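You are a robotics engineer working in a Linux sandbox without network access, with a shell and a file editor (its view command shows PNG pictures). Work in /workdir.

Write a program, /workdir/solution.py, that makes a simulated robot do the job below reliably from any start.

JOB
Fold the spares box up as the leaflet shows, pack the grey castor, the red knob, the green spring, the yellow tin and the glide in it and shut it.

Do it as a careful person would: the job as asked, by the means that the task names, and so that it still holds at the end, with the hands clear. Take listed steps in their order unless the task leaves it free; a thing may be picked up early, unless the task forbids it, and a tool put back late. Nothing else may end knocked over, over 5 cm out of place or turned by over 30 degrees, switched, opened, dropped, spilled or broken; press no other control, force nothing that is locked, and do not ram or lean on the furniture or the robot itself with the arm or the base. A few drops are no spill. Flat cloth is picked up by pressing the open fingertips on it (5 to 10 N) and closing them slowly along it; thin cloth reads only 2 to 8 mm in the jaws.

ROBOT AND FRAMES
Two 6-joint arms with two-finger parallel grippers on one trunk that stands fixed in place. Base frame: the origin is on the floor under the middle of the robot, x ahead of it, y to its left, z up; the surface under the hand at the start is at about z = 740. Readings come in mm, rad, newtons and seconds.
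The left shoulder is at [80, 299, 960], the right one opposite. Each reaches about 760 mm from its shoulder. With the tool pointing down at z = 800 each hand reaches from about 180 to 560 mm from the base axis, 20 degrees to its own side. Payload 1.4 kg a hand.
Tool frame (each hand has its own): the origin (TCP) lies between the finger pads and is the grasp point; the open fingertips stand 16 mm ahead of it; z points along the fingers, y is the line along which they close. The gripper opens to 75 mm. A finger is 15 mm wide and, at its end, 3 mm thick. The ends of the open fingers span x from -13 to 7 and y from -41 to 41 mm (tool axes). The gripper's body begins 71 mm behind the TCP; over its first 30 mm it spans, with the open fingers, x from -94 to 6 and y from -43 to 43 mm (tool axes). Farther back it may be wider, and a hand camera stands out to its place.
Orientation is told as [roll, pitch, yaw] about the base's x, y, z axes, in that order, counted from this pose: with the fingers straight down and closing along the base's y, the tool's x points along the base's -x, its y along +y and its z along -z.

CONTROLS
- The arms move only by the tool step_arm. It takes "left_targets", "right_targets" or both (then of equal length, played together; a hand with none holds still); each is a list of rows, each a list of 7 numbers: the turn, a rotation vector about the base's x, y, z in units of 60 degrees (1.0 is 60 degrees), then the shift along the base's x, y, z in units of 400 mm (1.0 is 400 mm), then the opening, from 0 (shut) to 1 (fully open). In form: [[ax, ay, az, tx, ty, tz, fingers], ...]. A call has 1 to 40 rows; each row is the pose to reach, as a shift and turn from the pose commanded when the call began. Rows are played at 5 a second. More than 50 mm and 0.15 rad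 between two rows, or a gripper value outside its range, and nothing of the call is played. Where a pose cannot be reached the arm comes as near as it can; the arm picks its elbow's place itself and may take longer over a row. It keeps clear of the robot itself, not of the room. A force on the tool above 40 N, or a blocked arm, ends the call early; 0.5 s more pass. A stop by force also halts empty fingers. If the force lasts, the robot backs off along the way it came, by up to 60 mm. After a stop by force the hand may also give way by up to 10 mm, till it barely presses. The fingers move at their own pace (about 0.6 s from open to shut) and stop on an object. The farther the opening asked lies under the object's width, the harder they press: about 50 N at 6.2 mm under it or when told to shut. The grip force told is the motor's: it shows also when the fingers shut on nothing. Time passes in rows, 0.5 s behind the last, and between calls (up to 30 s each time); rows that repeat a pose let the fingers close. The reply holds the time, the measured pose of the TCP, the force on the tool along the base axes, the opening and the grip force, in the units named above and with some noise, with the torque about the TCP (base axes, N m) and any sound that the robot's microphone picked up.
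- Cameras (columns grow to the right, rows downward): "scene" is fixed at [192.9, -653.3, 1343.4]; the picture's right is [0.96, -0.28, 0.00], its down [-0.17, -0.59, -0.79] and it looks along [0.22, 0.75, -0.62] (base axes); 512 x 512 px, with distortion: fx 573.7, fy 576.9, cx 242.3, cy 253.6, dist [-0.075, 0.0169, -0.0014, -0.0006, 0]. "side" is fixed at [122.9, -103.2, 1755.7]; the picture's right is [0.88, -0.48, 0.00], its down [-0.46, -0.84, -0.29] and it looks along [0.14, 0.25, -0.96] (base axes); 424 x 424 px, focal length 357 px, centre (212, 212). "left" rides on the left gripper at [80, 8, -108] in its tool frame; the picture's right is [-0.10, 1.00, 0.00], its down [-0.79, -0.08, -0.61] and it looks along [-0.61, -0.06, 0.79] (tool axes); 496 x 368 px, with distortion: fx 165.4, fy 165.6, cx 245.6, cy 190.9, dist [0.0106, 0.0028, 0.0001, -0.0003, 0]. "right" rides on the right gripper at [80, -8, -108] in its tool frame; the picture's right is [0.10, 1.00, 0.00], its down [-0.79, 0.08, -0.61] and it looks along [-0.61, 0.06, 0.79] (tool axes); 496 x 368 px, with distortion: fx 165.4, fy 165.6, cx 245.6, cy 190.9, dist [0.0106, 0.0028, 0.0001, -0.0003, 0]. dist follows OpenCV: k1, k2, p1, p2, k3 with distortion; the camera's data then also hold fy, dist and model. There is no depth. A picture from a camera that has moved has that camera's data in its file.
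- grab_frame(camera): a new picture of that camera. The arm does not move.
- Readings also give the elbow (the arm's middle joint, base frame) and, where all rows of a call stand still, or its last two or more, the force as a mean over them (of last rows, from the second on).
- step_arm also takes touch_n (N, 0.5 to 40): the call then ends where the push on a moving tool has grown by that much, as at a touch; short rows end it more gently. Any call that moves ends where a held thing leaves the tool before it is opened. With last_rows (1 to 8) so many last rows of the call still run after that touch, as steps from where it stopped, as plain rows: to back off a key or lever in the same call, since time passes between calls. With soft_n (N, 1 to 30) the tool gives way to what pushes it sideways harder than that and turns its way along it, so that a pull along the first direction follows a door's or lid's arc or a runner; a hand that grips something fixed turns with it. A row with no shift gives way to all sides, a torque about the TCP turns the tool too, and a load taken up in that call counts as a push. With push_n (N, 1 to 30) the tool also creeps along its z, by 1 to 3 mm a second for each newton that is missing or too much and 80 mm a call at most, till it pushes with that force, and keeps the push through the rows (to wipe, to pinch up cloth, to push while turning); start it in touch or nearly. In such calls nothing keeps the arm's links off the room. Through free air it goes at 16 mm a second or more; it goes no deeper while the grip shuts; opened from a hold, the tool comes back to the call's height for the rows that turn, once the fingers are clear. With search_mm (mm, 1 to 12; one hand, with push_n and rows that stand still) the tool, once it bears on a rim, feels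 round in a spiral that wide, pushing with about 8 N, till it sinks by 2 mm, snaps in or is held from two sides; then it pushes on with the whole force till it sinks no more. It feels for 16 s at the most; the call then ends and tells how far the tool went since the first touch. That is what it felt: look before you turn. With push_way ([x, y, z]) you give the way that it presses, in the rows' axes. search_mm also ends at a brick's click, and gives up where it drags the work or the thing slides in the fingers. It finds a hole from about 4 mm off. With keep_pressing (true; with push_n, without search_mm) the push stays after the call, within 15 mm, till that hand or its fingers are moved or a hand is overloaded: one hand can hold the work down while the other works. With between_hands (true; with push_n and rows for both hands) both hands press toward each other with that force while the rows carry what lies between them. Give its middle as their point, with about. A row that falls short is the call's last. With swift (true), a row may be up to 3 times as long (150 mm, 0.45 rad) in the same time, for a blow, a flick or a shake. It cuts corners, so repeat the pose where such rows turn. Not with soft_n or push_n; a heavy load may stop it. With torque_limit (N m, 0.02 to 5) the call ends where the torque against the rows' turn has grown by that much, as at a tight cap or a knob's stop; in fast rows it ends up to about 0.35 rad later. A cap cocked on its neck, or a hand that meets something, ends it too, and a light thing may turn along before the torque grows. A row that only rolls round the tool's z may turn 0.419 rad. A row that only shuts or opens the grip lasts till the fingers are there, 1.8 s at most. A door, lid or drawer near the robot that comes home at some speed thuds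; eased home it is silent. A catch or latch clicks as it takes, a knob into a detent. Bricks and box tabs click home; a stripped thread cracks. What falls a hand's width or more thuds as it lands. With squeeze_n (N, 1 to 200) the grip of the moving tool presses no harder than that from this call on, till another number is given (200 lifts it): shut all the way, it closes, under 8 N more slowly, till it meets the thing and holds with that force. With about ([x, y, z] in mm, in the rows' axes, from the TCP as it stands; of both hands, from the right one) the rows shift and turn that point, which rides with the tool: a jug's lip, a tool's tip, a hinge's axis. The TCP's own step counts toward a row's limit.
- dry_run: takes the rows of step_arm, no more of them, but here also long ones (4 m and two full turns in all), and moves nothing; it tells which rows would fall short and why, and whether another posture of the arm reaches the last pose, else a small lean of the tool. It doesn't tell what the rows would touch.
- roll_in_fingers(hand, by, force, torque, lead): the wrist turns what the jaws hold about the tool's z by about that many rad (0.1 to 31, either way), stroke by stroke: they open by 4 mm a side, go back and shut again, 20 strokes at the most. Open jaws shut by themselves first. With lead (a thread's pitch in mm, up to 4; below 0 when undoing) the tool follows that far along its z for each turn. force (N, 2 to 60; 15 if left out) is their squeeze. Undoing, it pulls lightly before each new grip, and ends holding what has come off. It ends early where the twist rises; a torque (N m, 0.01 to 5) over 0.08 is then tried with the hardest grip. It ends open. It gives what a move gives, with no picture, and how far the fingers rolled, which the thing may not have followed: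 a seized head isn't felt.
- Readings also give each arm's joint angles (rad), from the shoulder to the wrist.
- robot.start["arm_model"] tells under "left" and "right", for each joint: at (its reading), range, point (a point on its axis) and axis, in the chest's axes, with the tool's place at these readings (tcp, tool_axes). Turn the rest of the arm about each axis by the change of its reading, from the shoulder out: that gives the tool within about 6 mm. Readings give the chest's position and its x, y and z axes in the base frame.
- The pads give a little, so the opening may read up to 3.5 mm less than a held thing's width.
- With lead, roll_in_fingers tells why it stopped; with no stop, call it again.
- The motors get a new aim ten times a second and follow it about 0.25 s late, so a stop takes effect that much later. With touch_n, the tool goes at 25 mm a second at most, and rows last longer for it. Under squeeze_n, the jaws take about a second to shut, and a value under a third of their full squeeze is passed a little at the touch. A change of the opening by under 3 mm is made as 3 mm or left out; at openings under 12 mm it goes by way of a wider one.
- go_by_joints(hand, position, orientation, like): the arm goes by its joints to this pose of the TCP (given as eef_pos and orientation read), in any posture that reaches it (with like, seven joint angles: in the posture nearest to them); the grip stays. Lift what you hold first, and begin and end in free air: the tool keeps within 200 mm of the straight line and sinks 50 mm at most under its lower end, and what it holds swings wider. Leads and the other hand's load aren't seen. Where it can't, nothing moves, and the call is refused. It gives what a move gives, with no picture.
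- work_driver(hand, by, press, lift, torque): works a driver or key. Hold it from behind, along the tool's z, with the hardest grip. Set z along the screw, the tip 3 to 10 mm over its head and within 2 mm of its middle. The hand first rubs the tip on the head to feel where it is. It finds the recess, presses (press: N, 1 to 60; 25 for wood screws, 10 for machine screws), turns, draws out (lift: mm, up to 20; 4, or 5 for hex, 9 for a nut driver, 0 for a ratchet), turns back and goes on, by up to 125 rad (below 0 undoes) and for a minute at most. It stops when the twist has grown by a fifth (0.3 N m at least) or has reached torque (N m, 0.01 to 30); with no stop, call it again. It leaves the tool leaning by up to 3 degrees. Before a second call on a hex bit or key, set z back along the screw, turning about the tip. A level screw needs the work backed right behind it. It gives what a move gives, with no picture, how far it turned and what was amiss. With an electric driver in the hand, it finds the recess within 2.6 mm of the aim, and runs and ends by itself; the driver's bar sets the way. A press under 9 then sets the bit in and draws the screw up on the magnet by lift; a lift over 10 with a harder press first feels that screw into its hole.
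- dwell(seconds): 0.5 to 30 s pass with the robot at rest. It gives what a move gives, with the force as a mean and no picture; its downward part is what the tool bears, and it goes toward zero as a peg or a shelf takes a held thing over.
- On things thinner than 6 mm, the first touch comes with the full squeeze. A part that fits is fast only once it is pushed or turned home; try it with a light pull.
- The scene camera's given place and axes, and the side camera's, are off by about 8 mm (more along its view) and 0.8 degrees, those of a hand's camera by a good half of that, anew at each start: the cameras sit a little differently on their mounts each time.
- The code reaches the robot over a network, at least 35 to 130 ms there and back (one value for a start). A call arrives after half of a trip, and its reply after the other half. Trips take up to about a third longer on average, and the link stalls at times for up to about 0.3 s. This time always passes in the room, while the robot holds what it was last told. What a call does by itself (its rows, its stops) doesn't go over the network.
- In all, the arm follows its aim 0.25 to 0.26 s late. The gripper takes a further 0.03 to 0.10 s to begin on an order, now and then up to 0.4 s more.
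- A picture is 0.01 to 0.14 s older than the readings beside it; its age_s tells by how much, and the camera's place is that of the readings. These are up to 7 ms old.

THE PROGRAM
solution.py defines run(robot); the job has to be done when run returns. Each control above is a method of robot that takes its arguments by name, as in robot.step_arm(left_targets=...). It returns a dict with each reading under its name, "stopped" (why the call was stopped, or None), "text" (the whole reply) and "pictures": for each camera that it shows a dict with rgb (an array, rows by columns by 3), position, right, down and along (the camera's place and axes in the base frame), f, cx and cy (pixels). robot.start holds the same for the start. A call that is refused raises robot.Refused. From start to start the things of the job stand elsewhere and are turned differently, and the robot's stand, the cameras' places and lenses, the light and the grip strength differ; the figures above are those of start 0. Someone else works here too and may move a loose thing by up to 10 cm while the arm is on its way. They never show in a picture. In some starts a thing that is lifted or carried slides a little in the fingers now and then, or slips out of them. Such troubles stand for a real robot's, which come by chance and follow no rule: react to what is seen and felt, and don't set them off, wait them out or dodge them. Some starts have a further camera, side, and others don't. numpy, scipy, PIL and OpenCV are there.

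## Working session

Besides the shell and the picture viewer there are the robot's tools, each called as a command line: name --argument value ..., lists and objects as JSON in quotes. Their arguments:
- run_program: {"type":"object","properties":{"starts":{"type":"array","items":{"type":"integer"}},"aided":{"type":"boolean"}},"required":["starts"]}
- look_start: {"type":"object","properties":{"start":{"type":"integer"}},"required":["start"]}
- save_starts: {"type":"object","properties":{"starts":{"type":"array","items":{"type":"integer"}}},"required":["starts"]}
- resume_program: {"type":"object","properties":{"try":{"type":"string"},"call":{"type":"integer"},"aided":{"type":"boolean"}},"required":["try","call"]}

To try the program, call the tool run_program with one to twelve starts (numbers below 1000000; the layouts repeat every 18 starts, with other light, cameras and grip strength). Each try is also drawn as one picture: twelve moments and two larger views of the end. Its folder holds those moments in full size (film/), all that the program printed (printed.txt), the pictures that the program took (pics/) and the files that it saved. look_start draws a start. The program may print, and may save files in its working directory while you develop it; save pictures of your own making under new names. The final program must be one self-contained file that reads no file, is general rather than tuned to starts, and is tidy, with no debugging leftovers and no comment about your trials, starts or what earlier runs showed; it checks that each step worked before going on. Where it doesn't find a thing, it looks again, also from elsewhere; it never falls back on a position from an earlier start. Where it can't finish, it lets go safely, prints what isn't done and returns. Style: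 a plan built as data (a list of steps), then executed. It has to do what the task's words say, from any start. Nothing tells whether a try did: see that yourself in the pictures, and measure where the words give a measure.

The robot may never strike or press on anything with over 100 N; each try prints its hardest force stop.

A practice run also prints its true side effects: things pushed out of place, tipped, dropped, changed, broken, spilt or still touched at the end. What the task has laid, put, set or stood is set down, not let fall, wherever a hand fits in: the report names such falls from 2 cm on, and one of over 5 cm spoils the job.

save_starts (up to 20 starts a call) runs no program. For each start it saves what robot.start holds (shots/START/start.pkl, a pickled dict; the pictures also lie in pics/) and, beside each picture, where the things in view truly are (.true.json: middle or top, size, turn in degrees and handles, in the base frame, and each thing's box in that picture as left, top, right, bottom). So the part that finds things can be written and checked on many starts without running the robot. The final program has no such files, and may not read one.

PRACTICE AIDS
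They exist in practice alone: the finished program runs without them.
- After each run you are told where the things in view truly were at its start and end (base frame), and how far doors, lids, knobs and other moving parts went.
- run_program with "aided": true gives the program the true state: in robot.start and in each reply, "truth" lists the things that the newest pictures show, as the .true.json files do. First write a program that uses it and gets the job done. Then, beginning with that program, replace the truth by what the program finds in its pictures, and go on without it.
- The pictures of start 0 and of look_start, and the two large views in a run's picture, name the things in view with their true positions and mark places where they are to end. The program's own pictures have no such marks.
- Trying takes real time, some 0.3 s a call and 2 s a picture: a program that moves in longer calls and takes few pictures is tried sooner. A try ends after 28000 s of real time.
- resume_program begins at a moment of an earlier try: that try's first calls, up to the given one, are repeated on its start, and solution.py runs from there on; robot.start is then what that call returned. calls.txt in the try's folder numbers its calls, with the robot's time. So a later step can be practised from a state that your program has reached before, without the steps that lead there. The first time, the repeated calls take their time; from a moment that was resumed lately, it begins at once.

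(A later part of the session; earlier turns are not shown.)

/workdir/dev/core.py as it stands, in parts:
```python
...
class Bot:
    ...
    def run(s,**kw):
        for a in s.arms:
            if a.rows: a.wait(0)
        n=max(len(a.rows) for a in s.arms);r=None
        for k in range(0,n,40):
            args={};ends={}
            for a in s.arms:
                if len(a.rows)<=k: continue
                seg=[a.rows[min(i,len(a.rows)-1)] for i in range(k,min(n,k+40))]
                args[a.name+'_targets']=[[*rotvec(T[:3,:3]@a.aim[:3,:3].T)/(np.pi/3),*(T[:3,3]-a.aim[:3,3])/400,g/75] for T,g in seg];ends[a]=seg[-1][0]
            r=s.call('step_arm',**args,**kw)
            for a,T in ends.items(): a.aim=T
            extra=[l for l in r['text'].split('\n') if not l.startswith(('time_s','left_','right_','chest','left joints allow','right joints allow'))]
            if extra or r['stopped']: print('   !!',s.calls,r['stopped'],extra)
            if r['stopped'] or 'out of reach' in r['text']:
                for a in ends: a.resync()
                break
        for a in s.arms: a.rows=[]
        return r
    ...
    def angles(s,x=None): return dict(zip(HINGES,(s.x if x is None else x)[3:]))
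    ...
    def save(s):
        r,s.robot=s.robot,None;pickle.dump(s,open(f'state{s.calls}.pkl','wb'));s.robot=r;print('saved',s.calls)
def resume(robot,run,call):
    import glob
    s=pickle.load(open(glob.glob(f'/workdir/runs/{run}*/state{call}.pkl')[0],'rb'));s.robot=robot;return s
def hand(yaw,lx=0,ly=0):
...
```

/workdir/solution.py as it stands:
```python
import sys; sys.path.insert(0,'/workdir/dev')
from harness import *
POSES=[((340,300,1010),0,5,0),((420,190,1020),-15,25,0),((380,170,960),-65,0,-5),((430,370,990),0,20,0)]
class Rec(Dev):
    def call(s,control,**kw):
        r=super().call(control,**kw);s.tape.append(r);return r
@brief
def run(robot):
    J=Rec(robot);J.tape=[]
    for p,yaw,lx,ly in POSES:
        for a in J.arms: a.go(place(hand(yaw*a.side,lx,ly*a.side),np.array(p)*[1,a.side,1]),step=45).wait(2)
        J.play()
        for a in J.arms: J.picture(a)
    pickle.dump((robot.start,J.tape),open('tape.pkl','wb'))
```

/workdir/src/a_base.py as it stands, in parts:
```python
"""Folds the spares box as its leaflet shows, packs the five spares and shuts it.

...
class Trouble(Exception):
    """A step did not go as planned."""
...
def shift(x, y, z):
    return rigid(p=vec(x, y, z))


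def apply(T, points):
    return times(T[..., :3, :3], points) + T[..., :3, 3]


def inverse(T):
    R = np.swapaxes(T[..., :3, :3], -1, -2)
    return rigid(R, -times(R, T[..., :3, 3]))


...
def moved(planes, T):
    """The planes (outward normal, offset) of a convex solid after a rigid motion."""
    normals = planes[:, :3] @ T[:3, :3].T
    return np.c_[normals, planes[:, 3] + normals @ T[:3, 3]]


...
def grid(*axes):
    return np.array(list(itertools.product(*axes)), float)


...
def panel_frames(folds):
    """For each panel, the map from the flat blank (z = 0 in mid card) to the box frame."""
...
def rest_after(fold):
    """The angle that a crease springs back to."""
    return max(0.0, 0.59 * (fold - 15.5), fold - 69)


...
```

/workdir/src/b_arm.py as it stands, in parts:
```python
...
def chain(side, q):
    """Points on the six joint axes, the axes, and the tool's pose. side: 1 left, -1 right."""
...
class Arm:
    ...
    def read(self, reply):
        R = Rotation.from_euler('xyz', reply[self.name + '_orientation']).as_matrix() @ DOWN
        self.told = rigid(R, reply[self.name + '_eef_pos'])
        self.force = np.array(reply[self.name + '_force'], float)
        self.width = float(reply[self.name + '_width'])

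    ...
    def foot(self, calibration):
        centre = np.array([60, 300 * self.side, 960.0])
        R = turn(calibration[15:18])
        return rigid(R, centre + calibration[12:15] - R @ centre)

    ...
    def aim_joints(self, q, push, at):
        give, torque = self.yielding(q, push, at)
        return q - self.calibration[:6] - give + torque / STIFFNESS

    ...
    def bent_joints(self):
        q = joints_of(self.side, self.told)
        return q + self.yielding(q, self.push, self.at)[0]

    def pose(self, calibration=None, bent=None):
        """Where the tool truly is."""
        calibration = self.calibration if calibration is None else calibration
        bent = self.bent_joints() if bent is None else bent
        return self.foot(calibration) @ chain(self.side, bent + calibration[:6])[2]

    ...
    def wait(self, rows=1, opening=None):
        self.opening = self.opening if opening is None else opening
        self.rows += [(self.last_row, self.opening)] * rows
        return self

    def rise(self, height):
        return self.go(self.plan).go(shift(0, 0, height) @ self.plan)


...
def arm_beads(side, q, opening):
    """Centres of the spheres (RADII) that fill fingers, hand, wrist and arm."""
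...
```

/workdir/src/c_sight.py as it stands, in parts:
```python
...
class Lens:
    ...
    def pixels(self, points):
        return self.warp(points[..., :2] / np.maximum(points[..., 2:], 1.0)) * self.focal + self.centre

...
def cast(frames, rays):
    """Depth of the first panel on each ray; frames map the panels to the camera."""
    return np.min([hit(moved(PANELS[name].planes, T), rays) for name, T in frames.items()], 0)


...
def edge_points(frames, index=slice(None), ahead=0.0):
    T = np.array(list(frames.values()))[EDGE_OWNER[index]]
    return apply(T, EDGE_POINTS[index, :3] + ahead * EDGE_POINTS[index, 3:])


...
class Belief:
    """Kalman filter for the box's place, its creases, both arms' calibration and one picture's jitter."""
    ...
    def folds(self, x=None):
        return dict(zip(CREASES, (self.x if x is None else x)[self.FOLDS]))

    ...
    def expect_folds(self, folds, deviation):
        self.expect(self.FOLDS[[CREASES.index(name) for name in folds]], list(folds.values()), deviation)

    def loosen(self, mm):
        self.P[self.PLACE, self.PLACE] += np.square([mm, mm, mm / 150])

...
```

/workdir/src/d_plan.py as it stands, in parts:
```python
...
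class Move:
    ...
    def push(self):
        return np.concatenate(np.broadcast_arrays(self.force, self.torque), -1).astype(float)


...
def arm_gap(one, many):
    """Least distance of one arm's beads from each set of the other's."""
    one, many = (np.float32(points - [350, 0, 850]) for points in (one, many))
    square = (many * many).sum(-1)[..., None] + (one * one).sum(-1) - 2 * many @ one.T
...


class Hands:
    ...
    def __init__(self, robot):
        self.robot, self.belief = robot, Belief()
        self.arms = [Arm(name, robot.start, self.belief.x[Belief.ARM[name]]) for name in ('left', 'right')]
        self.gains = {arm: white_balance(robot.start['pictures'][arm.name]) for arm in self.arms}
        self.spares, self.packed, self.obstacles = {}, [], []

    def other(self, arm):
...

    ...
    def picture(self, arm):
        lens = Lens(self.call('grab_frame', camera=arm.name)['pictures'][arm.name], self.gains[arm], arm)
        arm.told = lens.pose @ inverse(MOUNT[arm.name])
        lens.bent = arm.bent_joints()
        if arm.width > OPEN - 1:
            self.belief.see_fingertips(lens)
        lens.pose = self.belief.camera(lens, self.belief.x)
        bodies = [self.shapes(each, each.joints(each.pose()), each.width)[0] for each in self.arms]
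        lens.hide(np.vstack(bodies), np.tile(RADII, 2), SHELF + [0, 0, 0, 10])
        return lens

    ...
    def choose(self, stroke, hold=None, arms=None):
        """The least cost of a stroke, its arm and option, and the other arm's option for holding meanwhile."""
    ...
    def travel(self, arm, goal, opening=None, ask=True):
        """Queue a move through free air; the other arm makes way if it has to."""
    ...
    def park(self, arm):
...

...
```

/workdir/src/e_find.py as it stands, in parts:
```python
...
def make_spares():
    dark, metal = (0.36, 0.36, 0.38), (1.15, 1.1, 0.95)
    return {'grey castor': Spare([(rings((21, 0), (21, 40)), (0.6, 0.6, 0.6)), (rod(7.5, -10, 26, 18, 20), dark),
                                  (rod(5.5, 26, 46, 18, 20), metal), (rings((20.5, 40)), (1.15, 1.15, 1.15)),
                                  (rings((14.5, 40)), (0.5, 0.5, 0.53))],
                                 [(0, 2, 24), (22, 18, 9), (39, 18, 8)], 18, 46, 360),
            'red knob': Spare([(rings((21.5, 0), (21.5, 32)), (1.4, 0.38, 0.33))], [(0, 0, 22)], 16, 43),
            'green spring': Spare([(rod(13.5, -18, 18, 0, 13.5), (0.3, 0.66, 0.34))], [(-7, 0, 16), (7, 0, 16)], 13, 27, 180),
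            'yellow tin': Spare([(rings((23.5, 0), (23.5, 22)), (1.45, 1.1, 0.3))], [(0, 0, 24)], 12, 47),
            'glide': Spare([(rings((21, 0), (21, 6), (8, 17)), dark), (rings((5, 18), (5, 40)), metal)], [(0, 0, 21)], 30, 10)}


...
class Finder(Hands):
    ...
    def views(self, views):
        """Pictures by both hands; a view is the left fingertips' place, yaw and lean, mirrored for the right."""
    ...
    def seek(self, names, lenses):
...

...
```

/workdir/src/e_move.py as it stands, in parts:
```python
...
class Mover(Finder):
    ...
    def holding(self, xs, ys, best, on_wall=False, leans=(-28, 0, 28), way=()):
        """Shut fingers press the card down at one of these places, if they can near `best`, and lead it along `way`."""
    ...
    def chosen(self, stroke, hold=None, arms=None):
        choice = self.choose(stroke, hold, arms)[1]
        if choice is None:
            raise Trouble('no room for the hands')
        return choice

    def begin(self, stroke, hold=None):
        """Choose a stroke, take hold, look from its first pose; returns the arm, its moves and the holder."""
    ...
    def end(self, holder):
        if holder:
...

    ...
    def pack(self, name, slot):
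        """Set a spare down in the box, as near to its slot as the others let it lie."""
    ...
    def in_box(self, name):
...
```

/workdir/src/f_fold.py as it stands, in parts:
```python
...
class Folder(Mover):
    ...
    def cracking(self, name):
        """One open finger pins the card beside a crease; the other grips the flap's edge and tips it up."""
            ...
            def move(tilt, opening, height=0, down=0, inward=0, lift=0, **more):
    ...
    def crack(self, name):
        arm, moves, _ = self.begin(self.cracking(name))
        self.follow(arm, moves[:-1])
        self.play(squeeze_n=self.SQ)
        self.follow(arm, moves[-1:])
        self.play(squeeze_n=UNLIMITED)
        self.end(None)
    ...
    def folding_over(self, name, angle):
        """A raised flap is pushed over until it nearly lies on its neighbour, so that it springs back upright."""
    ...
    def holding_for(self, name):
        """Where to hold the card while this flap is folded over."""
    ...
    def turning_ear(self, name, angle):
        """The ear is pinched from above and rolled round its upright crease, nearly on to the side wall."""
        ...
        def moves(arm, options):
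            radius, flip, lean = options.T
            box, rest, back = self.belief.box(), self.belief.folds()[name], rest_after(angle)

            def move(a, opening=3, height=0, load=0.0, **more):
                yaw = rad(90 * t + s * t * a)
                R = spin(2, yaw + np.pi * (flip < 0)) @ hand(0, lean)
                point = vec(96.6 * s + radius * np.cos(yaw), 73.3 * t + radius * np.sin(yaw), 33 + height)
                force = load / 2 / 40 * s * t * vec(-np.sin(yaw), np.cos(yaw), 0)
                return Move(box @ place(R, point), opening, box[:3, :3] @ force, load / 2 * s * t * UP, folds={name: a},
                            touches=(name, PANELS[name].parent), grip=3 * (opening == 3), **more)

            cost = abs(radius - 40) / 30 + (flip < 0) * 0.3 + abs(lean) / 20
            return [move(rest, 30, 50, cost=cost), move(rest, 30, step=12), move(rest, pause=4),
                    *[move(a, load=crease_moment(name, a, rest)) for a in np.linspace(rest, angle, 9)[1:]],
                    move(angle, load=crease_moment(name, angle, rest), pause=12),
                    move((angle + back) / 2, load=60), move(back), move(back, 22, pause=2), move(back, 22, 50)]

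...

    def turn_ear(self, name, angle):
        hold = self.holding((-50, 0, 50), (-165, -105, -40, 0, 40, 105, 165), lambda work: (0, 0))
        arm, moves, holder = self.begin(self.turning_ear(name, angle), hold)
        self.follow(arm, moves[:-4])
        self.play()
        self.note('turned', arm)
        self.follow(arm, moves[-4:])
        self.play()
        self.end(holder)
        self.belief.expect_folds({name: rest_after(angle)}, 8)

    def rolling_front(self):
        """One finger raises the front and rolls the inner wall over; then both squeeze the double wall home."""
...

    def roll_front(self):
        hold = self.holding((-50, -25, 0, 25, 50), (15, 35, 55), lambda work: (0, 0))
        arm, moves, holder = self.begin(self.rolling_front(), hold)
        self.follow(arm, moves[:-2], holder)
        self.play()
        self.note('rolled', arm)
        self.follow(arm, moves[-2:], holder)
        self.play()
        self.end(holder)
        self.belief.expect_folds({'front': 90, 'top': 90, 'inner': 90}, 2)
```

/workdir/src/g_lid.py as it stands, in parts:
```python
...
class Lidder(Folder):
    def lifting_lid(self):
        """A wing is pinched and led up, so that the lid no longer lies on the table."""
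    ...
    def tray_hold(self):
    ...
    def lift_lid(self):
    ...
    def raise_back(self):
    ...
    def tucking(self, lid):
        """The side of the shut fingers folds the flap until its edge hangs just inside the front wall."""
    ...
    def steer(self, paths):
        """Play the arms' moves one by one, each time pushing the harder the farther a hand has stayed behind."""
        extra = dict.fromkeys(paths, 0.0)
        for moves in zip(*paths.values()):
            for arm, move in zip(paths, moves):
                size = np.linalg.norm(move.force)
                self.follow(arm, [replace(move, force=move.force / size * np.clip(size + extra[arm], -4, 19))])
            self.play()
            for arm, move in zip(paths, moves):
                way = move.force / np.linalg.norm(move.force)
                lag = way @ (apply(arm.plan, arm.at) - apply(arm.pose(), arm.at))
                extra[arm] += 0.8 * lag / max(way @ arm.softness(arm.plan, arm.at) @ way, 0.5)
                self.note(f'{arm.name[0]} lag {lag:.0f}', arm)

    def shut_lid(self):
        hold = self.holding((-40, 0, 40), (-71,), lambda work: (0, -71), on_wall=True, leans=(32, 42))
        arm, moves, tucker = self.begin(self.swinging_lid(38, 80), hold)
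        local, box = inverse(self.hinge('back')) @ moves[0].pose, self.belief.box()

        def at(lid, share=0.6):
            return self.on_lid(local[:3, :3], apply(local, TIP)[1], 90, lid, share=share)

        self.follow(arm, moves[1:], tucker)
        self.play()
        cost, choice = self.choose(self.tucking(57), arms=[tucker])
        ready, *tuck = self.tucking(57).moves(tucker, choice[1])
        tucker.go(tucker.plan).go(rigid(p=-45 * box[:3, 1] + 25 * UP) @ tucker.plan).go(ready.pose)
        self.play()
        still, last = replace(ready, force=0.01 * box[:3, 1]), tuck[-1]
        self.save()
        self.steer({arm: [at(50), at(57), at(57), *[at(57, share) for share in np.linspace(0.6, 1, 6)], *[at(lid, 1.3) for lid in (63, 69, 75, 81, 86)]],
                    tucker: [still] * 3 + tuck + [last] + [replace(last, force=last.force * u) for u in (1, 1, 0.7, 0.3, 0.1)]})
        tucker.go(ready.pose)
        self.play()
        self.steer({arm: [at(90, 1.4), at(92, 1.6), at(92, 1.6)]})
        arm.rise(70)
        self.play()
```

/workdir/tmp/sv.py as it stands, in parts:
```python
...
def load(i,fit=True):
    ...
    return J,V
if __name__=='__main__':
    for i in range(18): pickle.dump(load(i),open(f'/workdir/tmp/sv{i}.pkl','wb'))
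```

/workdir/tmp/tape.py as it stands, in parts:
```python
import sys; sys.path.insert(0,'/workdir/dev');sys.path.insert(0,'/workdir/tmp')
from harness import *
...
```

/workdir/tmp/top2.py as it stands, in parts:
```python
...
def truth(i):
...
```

```bash
cd /workdir; grep -h -B1 -A3 "inner'" runs/03[2-8]*/solution.py | head -30; for r in 033 035 036 037 038; do echo == $r; grep -h "top=" runs/${r}_start4/printed.txt | cut -c1-200 | sed -n '1,2p;$p'; done; grep -h "holding" runs/039*/solution.py runs/04[0-1]*/solution.py | head -5
```

```text
    J=Dev.resume(robot,'032',117);J.belief.expect_folds({'right front ear':-21,'right back ear':-23,'left front ear':-42,'left back ear':-42},3)
    J.crack('inner');J.log('cracked',J.true('left','right','scene'));J.belief.expect_folds({'top':8,'inner':6},4);J.save()
    for n,a in (('right front ear',162),('right back ear',162),('left front ear',70),('left front ear',162),('left back ear',162)):
        try: J.turn_ear(n,a)
        except Trouble as e: print(e);continue
--
    J=Dev.resume(robot,'032',117);J.belief.expect_folds({'right front ear':-21,'right back ear':-23,'left front ear':-42,'left back ear':-42},3)
    J.crack('inner');J.log('cracked',J.true('left','right','scene'));J.belief.expect_folds({'top':8,'inner':6},4);J.save()
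    for n,a in (('right front ear',162),('right back ear',162),('left front ear',70),('left front ear',162),('left back ear',162)):
        try: J.turn_ear(n,a)
        except Trouble as e: print(e);continue
== 033
== 035
133 turned [ 78.6 -33.7  32.4] plan [ 83.  -31.5  33. ] w 2.4 F [ 3.3 -0.2  0.5] 381.0 -33.0 741.0 2.0 0 Lbe=-41 Lside=92 Rbe=-23 Rfe=156 Rside=90 wall top=8
133 turned [ 78.6 -33.7  32.4] plan [ 83.  -31.5  33. ] w 2.4 F [ 3.3 -0.2  0.5] 381.0 -33.0 741.0 2.0 0 Lbe=-41 Lside=92 Rbe=-23 Rfe=156 Rside=90 wall top=8
== 036
138 [] [ -1 -40  16] [-1  0  3] w0 F [ 2  0 -4] [0 0 0] 382 -33 741 2 0 Lbe=-41 Lfe=-42 Lside=92 Rfe=85 Rside=92 wall top=8
140 [] [ -2 -39  17] [-2  1 10] w0 F [  3   3 -13] [ 0  0 -5] 382 -33 741 2 0 Lbe=-41 Lfe=-42 Lside=92 Rfe=85 Rside=92 wall top=8
148 anchored [ -8.3 -40.8  10.4] plan [ -8.2 -40.9  10.3] w 0.0 F [ 3.  -2.1 20. ] 381.0 -33.0 741.0 2.0 0 Lbe=-41 Lfe=-42 Lside=92 Rfe=85 Rside=90 wall top=8
== 037
144 turned [78.9 33.6 32. ] plan [83.  31.5 33. ] w 2.4 F [-0.4  2.2  0.5] 381.0 -32.0 741.0 2.0 0 Lfe=-42 Lside=92 Rbe=155 Rfe=85 Rside=90 wall top=8
149 ear 381.0 -32.0 741.0 2.0 0 Lfe=-42 Lside=92 Rbe=85 Rfe=85 Rside=90 wall top=8
221 [90, 90, 65] [ -8 -67   6] [ -8  -1 -15] w25 F [-2  0 -4] [ 0  0 -7] H [-7 15  8] [  1  -2 -20] g30 381 -32 741 2 0 front=89 inner=70 Lbe=87 Lfe=90 Lside=90 Rbe=69 Rfe=90 wall top=92
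== 038
200 [90, 45, 15] [  0 -40  81] [0 1 1] w52 F [-1  2 -4] [ 0  1 -4] H [-7 16  8] [  0  -3 -20] g53 381 -32 741 2 0 front=90 inner=15 Lbe=87 Lfe=90 Lside=89 Rbe=70 Rfe=90 wall top=46
202 [90, 75, 15] [ -1 -32  53] [-1  1 -5] w52 F [ 0  0 -5] [ 0 -1 -4] H [-8 16  8] [  2  -2 -21] g37 381 -32 741 2 0 front=90 inner=14 Lbe=87 Lfe=90 Lside=89 Rbe=70 Rfe=90 wall top=84
225 381.0 -32.0 741.0 2.0 0 front=90 inner=100 Lbe=87 Lfe=90 Lside=89 Rbe=70 Rfe=90 wall top=79
```

```bash
cd /workdir; python3 - <<'E'
def sub(p,*pairs):
    s=open(p).read()
    for a,b in pairs:
        assert s.count(a)==1,(p,a,s.count(a))
        s=s.replace(a,b)
    open(p,'w').write(s)
sub('src/f_fold.py',
("        self.play(squeeze_n=self.SQ)\n","        self.play(squeeze_n=12)\n"),("    SQ = 12\n",""),
('''    def turn_ear(self, name, angle):
        hold = self.holding((-50, 0, 50), (-165, -105, -40, 0, 40, 105, 165), lambda work: (0, 0))
        arm, moves, holder = self.begin(self.turning_ear(name, angle), hold)
        self.follow(arm, moves[:-4])
        self.play()
        self.note('turned', arm)
        self.follow(arm, moves[-4:])
        self.play()
        self.end(holder)
        self.belief.expect_folds({name: rest_after(angle)}, 8)
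''','''    def holding_anywhere(self):
        return self.holding((-50, 0, 50), (-165, -105, -40, 0, 40, 105, 165), lambda work: (0, 0))

    def turn_ear(self, name, angle):
        arm, moves, holder = self.begin(self.turning_ear(name, angle), self.holding_anywhere())
        for part in (moves[:3], moves[3:-4]):
            self.follow(arm, part)
            self.play()
            self.note('ear', arm)
            if arm.width < 1.0:
                raise Trouble(f'the {name} is not in the fingers')
        self.follow(arm, moves[-4:])
        self.play()
        self.end(holder)
        self.belief.expect_folds({name: rest_after(angle)}, 3)
'''),
("            return [move(rest, 30, 50, cost=cost), move(rest, 30, step=12), move(rest, pause=4),","            return [move(rest, 40, 50, cost=cost), move(rest, 40, step=12), move(rest, pause=4),"),
('''        hold = self.holding((-50, -25, 0, 25, 50), (15, 35, 55), lambda work: (0, 0))
        arm, moves, holder = self.begin(self.rolling_front(), hold)
        self.follow(arm, moves[:-2], holder)
        self.play()
''','''        arm, moves, holder = self.begin(self.rolling_front(), self.holding_base())
        self.follow(arm, moves[:-2], holder)
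        self.clicks += self.play().count('click')
'''),
('''    def roll_front(self):''','''    def holding_base(self):
        return self.holding((-50, -25, 0, 25, 50), (15, 35, 55), lambda work: (0, 0))

    def roll_front(self):'''))
s=open('src/f_fold.py').read().rstrip('\n')+'''

    def press_tabs(self, along):
        """Press on the double wall's top, so that the tabs at its foot go into their slots."""
        arm, moves, _ = self.begin(self.holding([along], [-68.5], None, on_wall=True))
        self.follow(arm, moves)
        arm.wait(3)
        self.clicks += self.play().count('click')
        self.note('pressed', arm)
        arm.rise(40)
        self.play()
        self.end(None)
'''
open('src/f_fold.py','w').write(s)
sub('src/g_lid.py',("        self.save()\n",""),("        cost, choice = self.choose(self.tucking(57), arms=[tucker])\n        ready, *tuck = self.tucking(57).moves(tucker, choice[1])\n","        ready, *tuck = self.tucking(57).moves(*self.chosen(self.tucking(57), arms=[tucker])[:2])\n"),
("                self.note(f'{arm.name[0]} lag {lag:.0f}', arm)\n",""))
E
cat > src/h_job.py <<'E'
from g_lid import *
# ---------------------------------------------------------------- the job


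class Job(Lidder):
    """The steps of the plan. Each does the next thing that its goal still needs and says whether the goal is met."""

    clicks = 0
    doubts = ()

    def named(self, name):
        """The model's name of a panel on the far or near side."""
        far, near = ('right', 'left') if np.cos(self.belief.x[2]) > 0 else ('left', 'right')
        return name.replace('far', far).replace('near', near)

    def angle(self, name):
        return self.belief.folds()[name]

    def check(self):
        self.inspect(self.doubts)

    def find_things(self):
        self.survey()
        return True

    def stand_up(self, name, over, least, most=125):
        """Fold a flap so far over that it springs back to at least this angle."""
        name = self.named(name)
        if self.angle(name) >= least:
            return True

        def strokes(job):
            cost = job.choose(job.cracking(name))[0] if job.angle(name) < 7 else 0
            job.belief.expect_folds({name: max(job.angle(name), 14)}, 1)
            return cost if cost == np.inf else cost / 2 + job.choose(job.folding_over(name, over), job.holding_for(name))[0]

        self.make_room(strokes, 2.6)
        ears = [ear for ear in CREASES if PANELS[ear].parent == name and ear.endswith('ear')]
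        self.doubts = [{name: a} | dict.fromkeys(ears, -22 * (a > 60)) for a in (*range(0, 30, 4), *range(30, most, 6))]
        if self.angle(name) < 7:
            self.crack(name)
        else:
            self.fold_over(name, min(max(over, self.angle(name) + 78), 172))
        self.check()
        return self.angle(name) >= least

    def loosen_front(self):
        """Tip the front's free edge off the table while there is room for that."""
        self.make_room(lambda job: job.choose(job.cracking('inner'))[0], 1.5)
        self.doubts = [{'top': a, 'inner': a * 0.6} for a in range(0, 20, 2)]
        self.crack('inner')
        self.check()
        return self.angle('top') + self.angle('inner') / 2 > 4

    def ear_turn(self, name):
        """The cost of turning an ear in, in one go or two, and how far to turn it first."""
        rest, hold = self.angle(name), self.holding_anywhere()
        best = self.choose(self.turning_ear(name, 162), hold)[0] - 0.5, 162
        for first in (90, 130, 55) * (best[0] > 1.8 and rest < 15):
            cost = self.choose(self.turning_ear(name, first), hold)[0]
            if cost < best[0]:
                self.belief.x[Belief.FOLDS[CREASES.index(name)]] = rest_after(first)
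                best = min(best, (max(cost, self.choose(self.turning_ear(name, 162), hold)[0]), first))
                self.belief.x[Belief.FOLDS[CREASES.index(name)]] = rest
        return best

    def turn_in(self, name):
        name = self.named(name)
        self.make_room(lambda job: job.ear_turn(name)[0], 2.4)
        self.doubts = [{name: a} for a in (self.angle(name), *range(-42, 70, 8))]
        self.turn_ear(name, self.ear_turn(name)[1])
        self.doubts = ()
        self.check()
        return self.angle(name) > 80

    def build_front(self):
        if self.angle('front') < 80 or self.angle('top') + self.angle('inner') < 150:
            self.make_room(lambda job: job.choose(job.rolling_front(), job.holding_base())[0], 2.4)
            self.doubts = [{'front': 90, 'top': 90, 'inner': 90},
                           *[dict(zip(('front', 'top', 'inner'), a)) for a in grid(range(0, 91, 15), (8, 25, 45), (6, 25, 45))]]
            self.roll_front()
            self.check()
            return False
        for along in (0, -50, 50):
            if self.clicks < 2:
                self.press_tabs(along)
        self.check()
        return self.clicks > 0 and self.angle('front') > 80

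    def stand_back(self):
        self.doubts = [dict(zip(('back', 'lid'), a)) for a in grid(range(0, 70, 5), (0, 6, 12))]
        if self.angle('back') < 10:
            self.make_room(lambda job: job.choose(job.lifting_lid(), job.tray_hold())[0], 3)
            self.lift_lid()
        else:
            self.raise_back()
        self.check()
        return self.angle('back') > 35

    def put_in(self, name, slot):
        self.doubts = ()
        if not self.in_box(name):
            self.pack(name, slot)
        elif name not in self.packed:
            self.packed.append(name)
        return True

    def close_up(self):
        self.doubts = [{'back': 88, 'lid': 93, 'flap': 85},
                       *[{'back': b, 'lid': a, 'flap': f} for b, a, f in grid(range(35, 91, 8), range(0, 81, 10), (30, 45, 60))]]
        self.shut_lid()
        self.check()
        return self.angle('back') + self.angle('lid') > 168

    def let_go(self):
        """Set down what is carried, take the hands off the work and draw them back."""
        for arm in self.arms:
            arm.rows = []
            if arm.load and arm.width > 4:
                self.travel(arm, shift(0, 0, 60) @ arm.load.pose).go(arm.load.pose, step=8).wait(2)
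                self.play()
            arm.load, arm.bulk = None, 0.0
            arm.go(arm.pose()).wait(3, min(arm.width + 20, OPEN) if arm.width > 1 else 0)
        self.play(squeeze_n=UNLIMITED)
        for arm in sorted(self.arms, key=lambda arm: -arm.plan[2, 3]):
            arm.rise(np.clip(TABLE + 110 - arm.plan[2, 3], 0, 80))
            self.play()
        for arm in self.arms:
            self.park(arm)

    def recover(self):
        """After a trouble: hands off, and a fresh look at the box and the spares."""
        self.let_go()
        if self.spares and all(spare.pose is not None for spare in self.spares.values()) or self.packed:
            self.belief.loosen(6)
            self.check()
            lenses = self.views(self.FIRST_VIEWS)
            self.fit(lenses)
            self.seek([name for name in self.spares if name not in self.packed], lenses)


@dataclass
class Step:
    what: str
    action: callable
    arguments: tuple = ()


PLAN = [Step('find the blank and the spares', Job.find_things),
        Step('fold the far side wall up', Job.stand_up, ('far side', 152, 84)),
        Step('fold the near side wall up', Job.stand_up, ('near side', 152, 84)),
        Step('lift the edge of the front', Job.loosen_front),
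        *[Step(f'turn the {ear} ear in', Job.turn_in, (ear + ' ear',)) for ear in ('far front', 'far back', 'near front', 'near back')],
        Step('raise the front and roll the inner wall in till its tabs click', Job.build_front),
        Step('fold the far wing up', Job.stand_up, ('far wing', 168, 87)),
        Step('fold the near wing up', Job.stand_up, ('near wing', 168, 87)),
        Step('fold the flap up', Job.stand_up, ('flap', 108, 48)),
        Step('raise the back wall', Job.stand_back),
        *[Step(f'pack the {name}', Job.put_in, (name, slot)) for name, slot in (
            ('grey castor', (-25, -27)), ('red knob', (55, 37)), ('green spring', (0, 36)),
            ('yellow tin', (-54, 36)), ('glide', (56, -27)))],
        Step('shut the lid', Job.close_up)]


def perform(job, step, tries=7):
    """Work at a step until its goal is met; says whether it was."""
    for _ in range(tries):
        try:
            if step.action(job, *step.arguments):
                return True
        except Trouble as trouble:
            print(f'{step.what}: {trouble}')
            try:
                job.recover()
            except Trouble as again:
                print(f'looking again: {again}')
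    return False


def run(robot):
    job = Job(robot)
    for number, step in enumerate(PLAN):
        if not perform(job, step):
            print('Not done: ' + '; '.join(step.what for step in PLAN[number:]))
            break
    try:
        job.let_go()
    except Trouble as trouble:
        print(f'drawing back: {trouble}')
E
cat > dev/harness.py <<'E'
import sys; sys.path.insert(0,'/workdir/src')
import pickle,glob,time,os,traceback
from h_job import *
np.set_printoptions(precision=1,suppress=True,linewidth=160)
def draw(lens,frames,scale=2):
    im=cv2.resize(np.clip(lens.image[...,::-1],0,255).astype('u1'),None,fx=scale,fy=scale,interpolation=cv2.INTER_CUBIC)
    P=edge_points(frames);P=P[P[:,2]>20];P=P[cast(frames,P/P[:,2:])>P[:,2]-1]
    for u in (lens.pixels(P) if len(P) else []): cv2.circle(im,tuple(np.clip(np.round((u+.5)*scale-.5),-9999,9999).astype(int)),1,(255,0,0),-1)
    return im
SHORT=lambda k:k[11:].replace('left ','L').replace('right ','R').replace(' wall','').replace('wall ','').replace('lid ','').replace('front ear','fe').replace('back ear','be')
I=lambda v:np.round(v).astype(int)
yaw_of=lambda T:np.degrees(np.arctan2(T[1,0],T[0,0]))
class DevMixin:
    calls=0;truth={};verbose=True;now=0;echo=False;quiet=False;watch=None;seen={}
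    def log(s,*a):
        if s.quiet: return
        t=' '.join(map(str,(s.calls,*a)))
        if s.echo: print(t)
        if s.echo!='only':
            with open('log.txt','a') as f: f.write(t+'\n')
    def call(s,control,**kw):
        r=getattr(s.robot,control)(**kw);s.calls+=1
        if 'truth' in r and control=='grab_frame':
            s.truth=dict(s.truth,**{t['name']:t for t in r['truth']})
        if control!='grab_frame':
            s.truth={}
            extra=[l for l in r['text'].split('\n') if l and not l.startswith(('time_s','left_','right_','chest','left joints allow','right joints allow','stops so far'))]
            if extra or r['stopped']: s.log('!!',r['stopped'],str(extra)[:330])
            s.now=r['time_s']
        return r
    def picture(s,arm):
        lens=super().picture(arm);lens.n=s.calls;return lens
    def fit(s,lenses):
        x0=s.belief.x.copy();see=Belief.see_card;sh=[]
        def spy(b,l): sh.append(see(b,l));return sh[-1]
        Belief.see_card=spy
        try: ok=super().fit(lenses)
        finally: Belief.see_card=see
        for lens in lenses:
            V=inverse(lens.pose)@s.belief.box()
            cv2.imwrite(f'v{lens.n:03d}.jpg',draw(lens,{k:V@T for k,T in panel_frames(s.belief.folds()).items()}))
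        s.log('  fit',ok,[l.n for l in lenses],['%.2f'%v for v in sh],'d',(s.belief.x-x0)[:3]*[1,1,57.3]);return ok
    def chosen(s,stroke,hold=None,arms=None):
        t=time.time();c,ch=s.choose(stroke,hold,arms)
        s.log('choose',stroke.moves.__qualname__.split('.')[1],round(c,2),*((ch[0].name,ch[1],ch[2]) if ch else ()),f'{time.time()-t:.1f}s')
        if ch is None: raise Trouble('no room for the hands')
        return ch
    def effort(s,strokes,goal,without=()):
        c=super().effort(strokes,goal,without);s.efforts.append('%.0f,%.0f,%.0f:%.1f%s'%(*goal*[1,1,57.3],c,'*'*len(without)));return c
    def make_room(s,strokes,easy):
        s.efforts=[];t=time.time()
        try: super().make_room(strokes,easy)
        finally: s.log('room',len(s.efforts),*(s.efforts if len(s.efforts)<7 else s.efforts[:3]+s.efforts[-3:]),f'{time.time()-t:.0f}s')
    def slide(s,way):
        s.log('slide',*[I(w*[1,1,57.3]) for w in way]);super().slide(way)
    def set_aside(s,name,way):
        s.log('aside',name);super().set_aside(name,way)
    def sight(s,arm,name):
        d=super().sight(arm,name);s.log('  sight',name,'%.1f'%d,s.spare_error(name));return d
    def spare_error(s,name):
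        t=s.truth.get(name+' wheels' if 'castor' in name else name);b=s.truth.get('spares box');p=s.spares[name].pose
        if p is None: return 'none'
        o=f'{I(p[:2,3])}/{yaw_of(p):.0f}'
        if t: o+=f" true {I(t['centre'])}"
        if name in s.truth: o+=f"/{(s.truth[name]['yaw']+90):.0f} tilt {s.truth[name]['tilt']}"
        return o
    def inspect(s,guesses=()):
        try: return super().inspect(guesses)
        finally: s.log('B',s.believed());s.log('T',s.true('scene') if s.aided else '')
    def check_load(s,arm,name):
        s.log('  load',arm.width);super().check_load(arm,name)
    @property
    def aided(s): return 'truth' in s.robot.start
    def true(s,*cams):
        for c in cams*s.aided: s.call('grab_frame',camera=c)
        T=s.truth;b=T.get('spares box',{})
        return ' '.join(map(str,[*I(b.get('centre',[0,0])[:2]),b.get('yaw'),*(['tilt',b['tilt']] if b.get('tilt') else []),*[f"{SHORT(k)}={t['now']:.0f}" for k,t in sorted(T.items()) if k.startswith('spares') and 'now' in t and abs(t['now'])>=.8]]))
    def believed(s):
        x=s.belief.x;return f'{x[0]:.0f} {x[1]:.0f} {np.degrees(x[2]):.1f} '+' '.join(sorted(f"{SHORT('spares box '+k)}={v:.0f}" for k,v in s.belief.folds().items() if abs(v)>1.8))
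    def note(s,what,arm):
        B=s.belief.box()
        s.log(what,I(apply(inverse(B)@arm.pose(),arm.at)),'plan',I(apply(inverse(B)@arm.plan,arm.at)),'w%.1f'%arm.width,I(B[:3,:3].T@arm.push[:3]),s.true(arm.name) if s.watch else '')
    def save(s):
        d={k:v for k,v in s.__dict__.items() if k!='robot'};pickle.dump(d,open(f'state{s.calls}.pkl','wb'))
    @classmethod
    def resume(cls,robot,run,call):
        s=cls.__new__(cls);s.__dict__=pickle.load(open(glob.glob(f'/workdir/runs/{run}*/state{call}.pkl')[0],'rb'));s.robot=robot;return s
    def work(s,first=None,last=99,tries=7):
        for k in range(getattr(s,'step',0) if first is None else first,min(last+1,len(PLAN))):
            step=PLAN[k];s.step=k;s.save();s.log('=====',k,step.what,'t=%.0f'%s.now)
            for _ in range(tries):
                try:
                    if getattr(s,step.action.__name__)(*step.arguments): break
                except Trouble as e:
                    s.log('TROUBLE',e,[f'{x.name}:{x.lineno}' for x in traceback.extract_tb(e.__traceback__)][1:6])
                    try: s.recover()
                    except Trouble as e: s.log('TROUBLE again',e,[f'{x.name}:{x.lineno}' for x in traceback.extract_tb(e.__traceback__)][1:6])
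            else:
                s.log('FAILED');print('failed at',k,step.what);break
            if k==0:
                for n in s.spares: s.log(n,s.spare_error(n))
        s.step=k+1;s.save();s.let_go();s.log('END',s.true('scene'))
class Dev(DevMixin,Job): pass
class Fake:
    """offline robot: goes where it is told"""
    class Refused(Exception): pass
    def __init__(s):
        s.start={'pictures':{n:{'rgb':np.ones((368,496,3))} for n in ('left','right')}}
        for n,side in (('left',1),('right',-1)):
            s.start.update({n+'_orientation':[0,0,0],n+'_eef_pos':[300,320*side,946],n+'_force':[0,0,0],n+'_width':75})
class Trace:
    """plays a few moves at a time and logs both hands"""
    every=1;tracing=False;cam='scene'
    def follow(s,arm,moves,holder=None):
        if not s.tracing: return super().follow(arm,moves,holder)
        for k in range(0,len(moves),s.every):
            super().follow(arm,moves[k:k+s.every],holder);s.play(**getattr(s,'opts',{}))
            B=s.belief.box();tip=lambda a:apply(inverse(B)@a.pose(),a.at);bead=lambda a:apply(a.foot(a.calibration),arm_beads(a.side,a.bent_joints()+a.calibration[:6],a.width))
            m=moves[k:k+s.every][-1];o=s.other(arm)
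            s.log([round(v) for v in m.folds.values()],I(tip(arm)),I(tip(arm)-apply(inverse(B)@arm.plan,arm.at)),'w%.0f'%arm.width,'F',I(-B[:3,:3].T@arm.force),I(B[:3,:3].T@arm.push[:3]),*(('H',I(tip(o)),I(-B[:3,:3].T@o.force),'g%.0f'%arm_gap(bead(arm),bead(o)[None])[0]) if o.push.any() else ()),s.true(s.cam if s.cam else arm.name).replace('.0',''))
class TDev(Trace,Dev): pass
def brief(f):
    def g(robot):
        try: f(robot)
        except Exception as e:
            print('EXC',repr(e)[:200],[f'{x.name}:{x.lineno}' for x in traceback.extract_tb(e.__traceback__)][1:9])
    return g
E
cat > tmp/offall.py <<'E'
import sys; sys.path.insert(0,'/workdir/dev')
from harness import *
W=pickle.load(open('/workdir/tmp/worlds.pkl','rb'))
class O(Dev):
    rows=0;echo='only'
    def play(s,**k):
        s.rows+=max(len(a.rows) for a in s.arms)+2.5;s.now=s.rows/5
        for a in s.arms:
            a.rows=[];a.aim=a.last_row;a.width=max(a.opening,2);a.told=chain(a.side,a.aim_joints(a.q,a.push*0,a.at))[2]
        return 'click click'
    def look(s,arm): s.rows+=5
    def picture(s,arm): return None
    def note(s,*a): pass
    def save(s): pass
    def sight(s,*a): return 0
    def check_load(s,*a): pass
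    def inspect(s,g=()):
        n=len(s.views([((np.clip(s.belief.x[0] + 10, 310, 400), 170, 965), -25, 2)]))
        if n<2: s.log('VIEWS',n)
    def recover(s): s.let_go()
    def drive(s,arm,holder,path,angles,lead=0): s.follow(arm,path[::12]+path[-1:],holder);s.play();return angles[-1]
    def crack(s,n): super().crack(n);s.belief.expect_folds({'top':8,'inner':5} if n=='inner' else {n:14},1)
    def fold_over(s,n,a):
        super().fold_over(n,a)
        if n.endswith('side'): s.belief.expect_folds({n:90,n[:-4]+'front ear':-22,n[:-4]+'back ear':-22},1)
        if n.endswith('wing'): s.belief.expect_folds({n:96},1)
    def shut_lid(s): super().shut_lid();s.belief.expect_folds({'back':88,'lid':93,'flap':85},1)
    def survey(s):
        w=s.world;s.spares=make_spares();s.belief.x[:3]=w['box'];s.obstacles=[moved(LEAFLET,w['leaflet'])]
        for n in s.spares: s.spares[n].pose=w['spares'][n]
        o=apply(s.belief.box(),edge_points(panel_frames({})));s.first_edge,s.middle=o[:,0].min(),o[:,1].mean()
        s.log('views',len(s.views(s.FIRST_VIEWS)),len(s.views(s.CLOSE_VIEWS)),len(s.views(s.MORE_VIEWS)))
if __name__=='__main__':
    for i in sys.argv[1].split(','):
        J=O(Fake());J.world=W[int(i)];t=time.time();print('#####',i);J.work(tries=3,last=int(sys.argv[2]) if len(sys.argv)>2 else 99);print('cpu',round(time.time()-t))
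E
export OMP_NUM_THREADS=1 OPENBLAS_NUM_THREADS=1; timeout 570 python3 tmp/offall.py 4 2>&1 | cut -c1-200
```

```text
##### 4
0 ===== 0 find the blank and the spares t=0
0 views 6 6 6
0 grey castor [ 277 -302]/5
0 red knob [ 263 -222]/73
0 green spring [ 606 -134]/-108
0 yellow tin [490 369]/127
0 glide [667 225]/153
0 ===== 1 fold the far side wall up t=55
0 room 1 380,-38,2:2.3 3s
0 choose cracking 0.45 right [ 0.  1.  0. 47.] None 0.4s
0 room 1 380,-38,2:2.1 3s
0 choose folding_over 2.11 right [ 0.  0. 12. 20.] [-25.  30.  45.   0. -28.] 2.8s
0 ===== 2 fold the near side wall up t=109
0 aside red knob
0 choose carrying 1.77 right [340.   5.   0.] None 2.3s
0 slide [380 -38   2] [400 -15  -7]
0 choose holding 0.0 right [ -35. -105.   90.    0.    0.] [  0. 215.  45.   0.   0.] 0.6s
0 room 9 380,-38,2:7.5 380,-38,2:7.5* 400,-15,0:3.2* 400,25,0:3.2** 400,-55,7:3.2** 400,-55,-7:3.1* 26s
0 choose cracking 0.52 right [ 0.  1.  0. 37.] None 0.4s
0 VIEWS 1
0 room 1 400,-15,-7:2.8 2s
0 choose folding_over 2.8 right [  0. -90.   0. -20.] [ -5.   0.  90. -20. -28.] 2.2s
0 ===== 3 lift the edge of the front t=205
0 room 1 400,-15,-7:0.4 0s
0 choose cracking 0.44 right [-24.  -1.   0.  47.] None 0.1s
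0 ===== 4 turn the far front ear in t=226
0 room 0 2s
Traceback (most recent call last):
  File "/workdir/tmp/offall.py", line 35, in <module>
    J=O(Fake());J.world=W[int(i)];t=time.time();print('#####',i);J.work(tries=3,last=int(sys.argv[2]) if len(sys.argv)>2 else 99);print('cpu',round(time.time()-t))
                                                                 ~~~~~~^^^^^^^^^^^^^^^^^^^^^^^^^^^^^^^^^^^^^^^^^^^^^^^^^^^^^^^^^^
  File "/workdir/dev/harness.py", line 93, in work
    if getattr(s,step.action.__name__)(*step.arguments): break
       ~~~~~~~~~~~~~~~~~~~~~~~~~~~~~~~^^^^^^^^^^^^^^^^^
  File "/workdir/src/h_job.py", line 69, in turn_in
    self.make_room(lambda job: job.ear_turn(name)[0], 2.4)
    ~~~~~~~~~~~~~~^^^^^^^^^^^^^^^^^^^^^^^^^^^^^^^^^^^^^^^^
  File "/workdir/dev/harness.py", line 52, in make_room
    try: super().make_room(strokes,easy)
         ~~~~~~~~~~~~~~~~~^^^^^^^^^^^^^^
  File "/workdir/src/e_move.py", line 157, in make_room
    best, choice = self.effort(strokes, here) - 0.6, None
                   ~~~~~~~~~~~^^^^^^^^^^^^^^^
  File "/workdir/dev/harness.py", line 49, in effort
    c=super().effort(strokes,goal,without);s.efforts.append('%.0f,%.0f,%.0f:%.1f%s'%(*goal*[1,1,57.3],c,'*'*len(without)));return c
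  File "/workdir/src/e_move.py", line 152, in effort
    return strokes(trial) + max(overhang, 0) / 20
           ~~~~~~~^^^^^^^
  File "/workdir/src/h_job.py", line 69, in <lambda>
    self.make_room(lambda job: job.ear_turn(name)[0], 2.4)
                               ~~~~~~~~~~~~^^^^^^
  File "/workdir/src/h_job.py", line 59, in ear_turn
    for first in (90, 130, 55) * (best[0] > 1.8 and rest < 15):
                 ~~~~~~~~~~~~~~^~~~~~~~~~~~~~~~~~~~~~~~~~~~~~~
TypeError: can't multiply sequence by non-int of type 'numpy.bool'
```

```bash
cd /workdir; ls; ls dev src 2>/dev/null; wc -l dev/*.py; cat solution.py
```

```text
dev
pics
runs
shots
solution.py
src
start0
tmp
dev:
__pycache__
core.py
exp1.py
exp2.py
harness.py
kin.py
lib.py
ops.py
shape.py
vis.py

src:
__pycache__
a_base.py
b_arm.py
c_sight.py
d_plan.py
e_find.py
e_move.py
f_fold.py
g_lid.py
h_job.py
  176 dev/core.py
   28 dev/exp1.py
   23 dev/exp2.py
  127 dev/harness.py
   39 dev/kin.py
  103 dev/lib.py
   25 dev/ops.py
   14 dev/shape.py
  116 dev/vis.py
  651 total
import sys; sys.path.insert(0,'/workdir/dev')
from harness import *
POSES=[((340,300,1010),0,5,0),((420,190,1020),-15,25,0),((380,170,960),-65,0,-5),((430,370,990),0,20,0)]
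class Rec(Dev):
    def call(s,control,**kw):
        r=super().call(control,**kw);s.tape.append(r);return r
@brief
def run(robot):
    J=Rec(robot);J.tape=[]
    for p,yaw,lx,ly in POSES:
        for a in J.arms: a.go(place(hand(yaw*a.side,lx,ly*a.side),np.array(p)*[1,a.side,1]),step=45).wait(2)
        J.play()
        for a in J.arms: J.picture(a)
    pickle.dump((robot.start,J.tape),open('tape.pkl','wb'))
```

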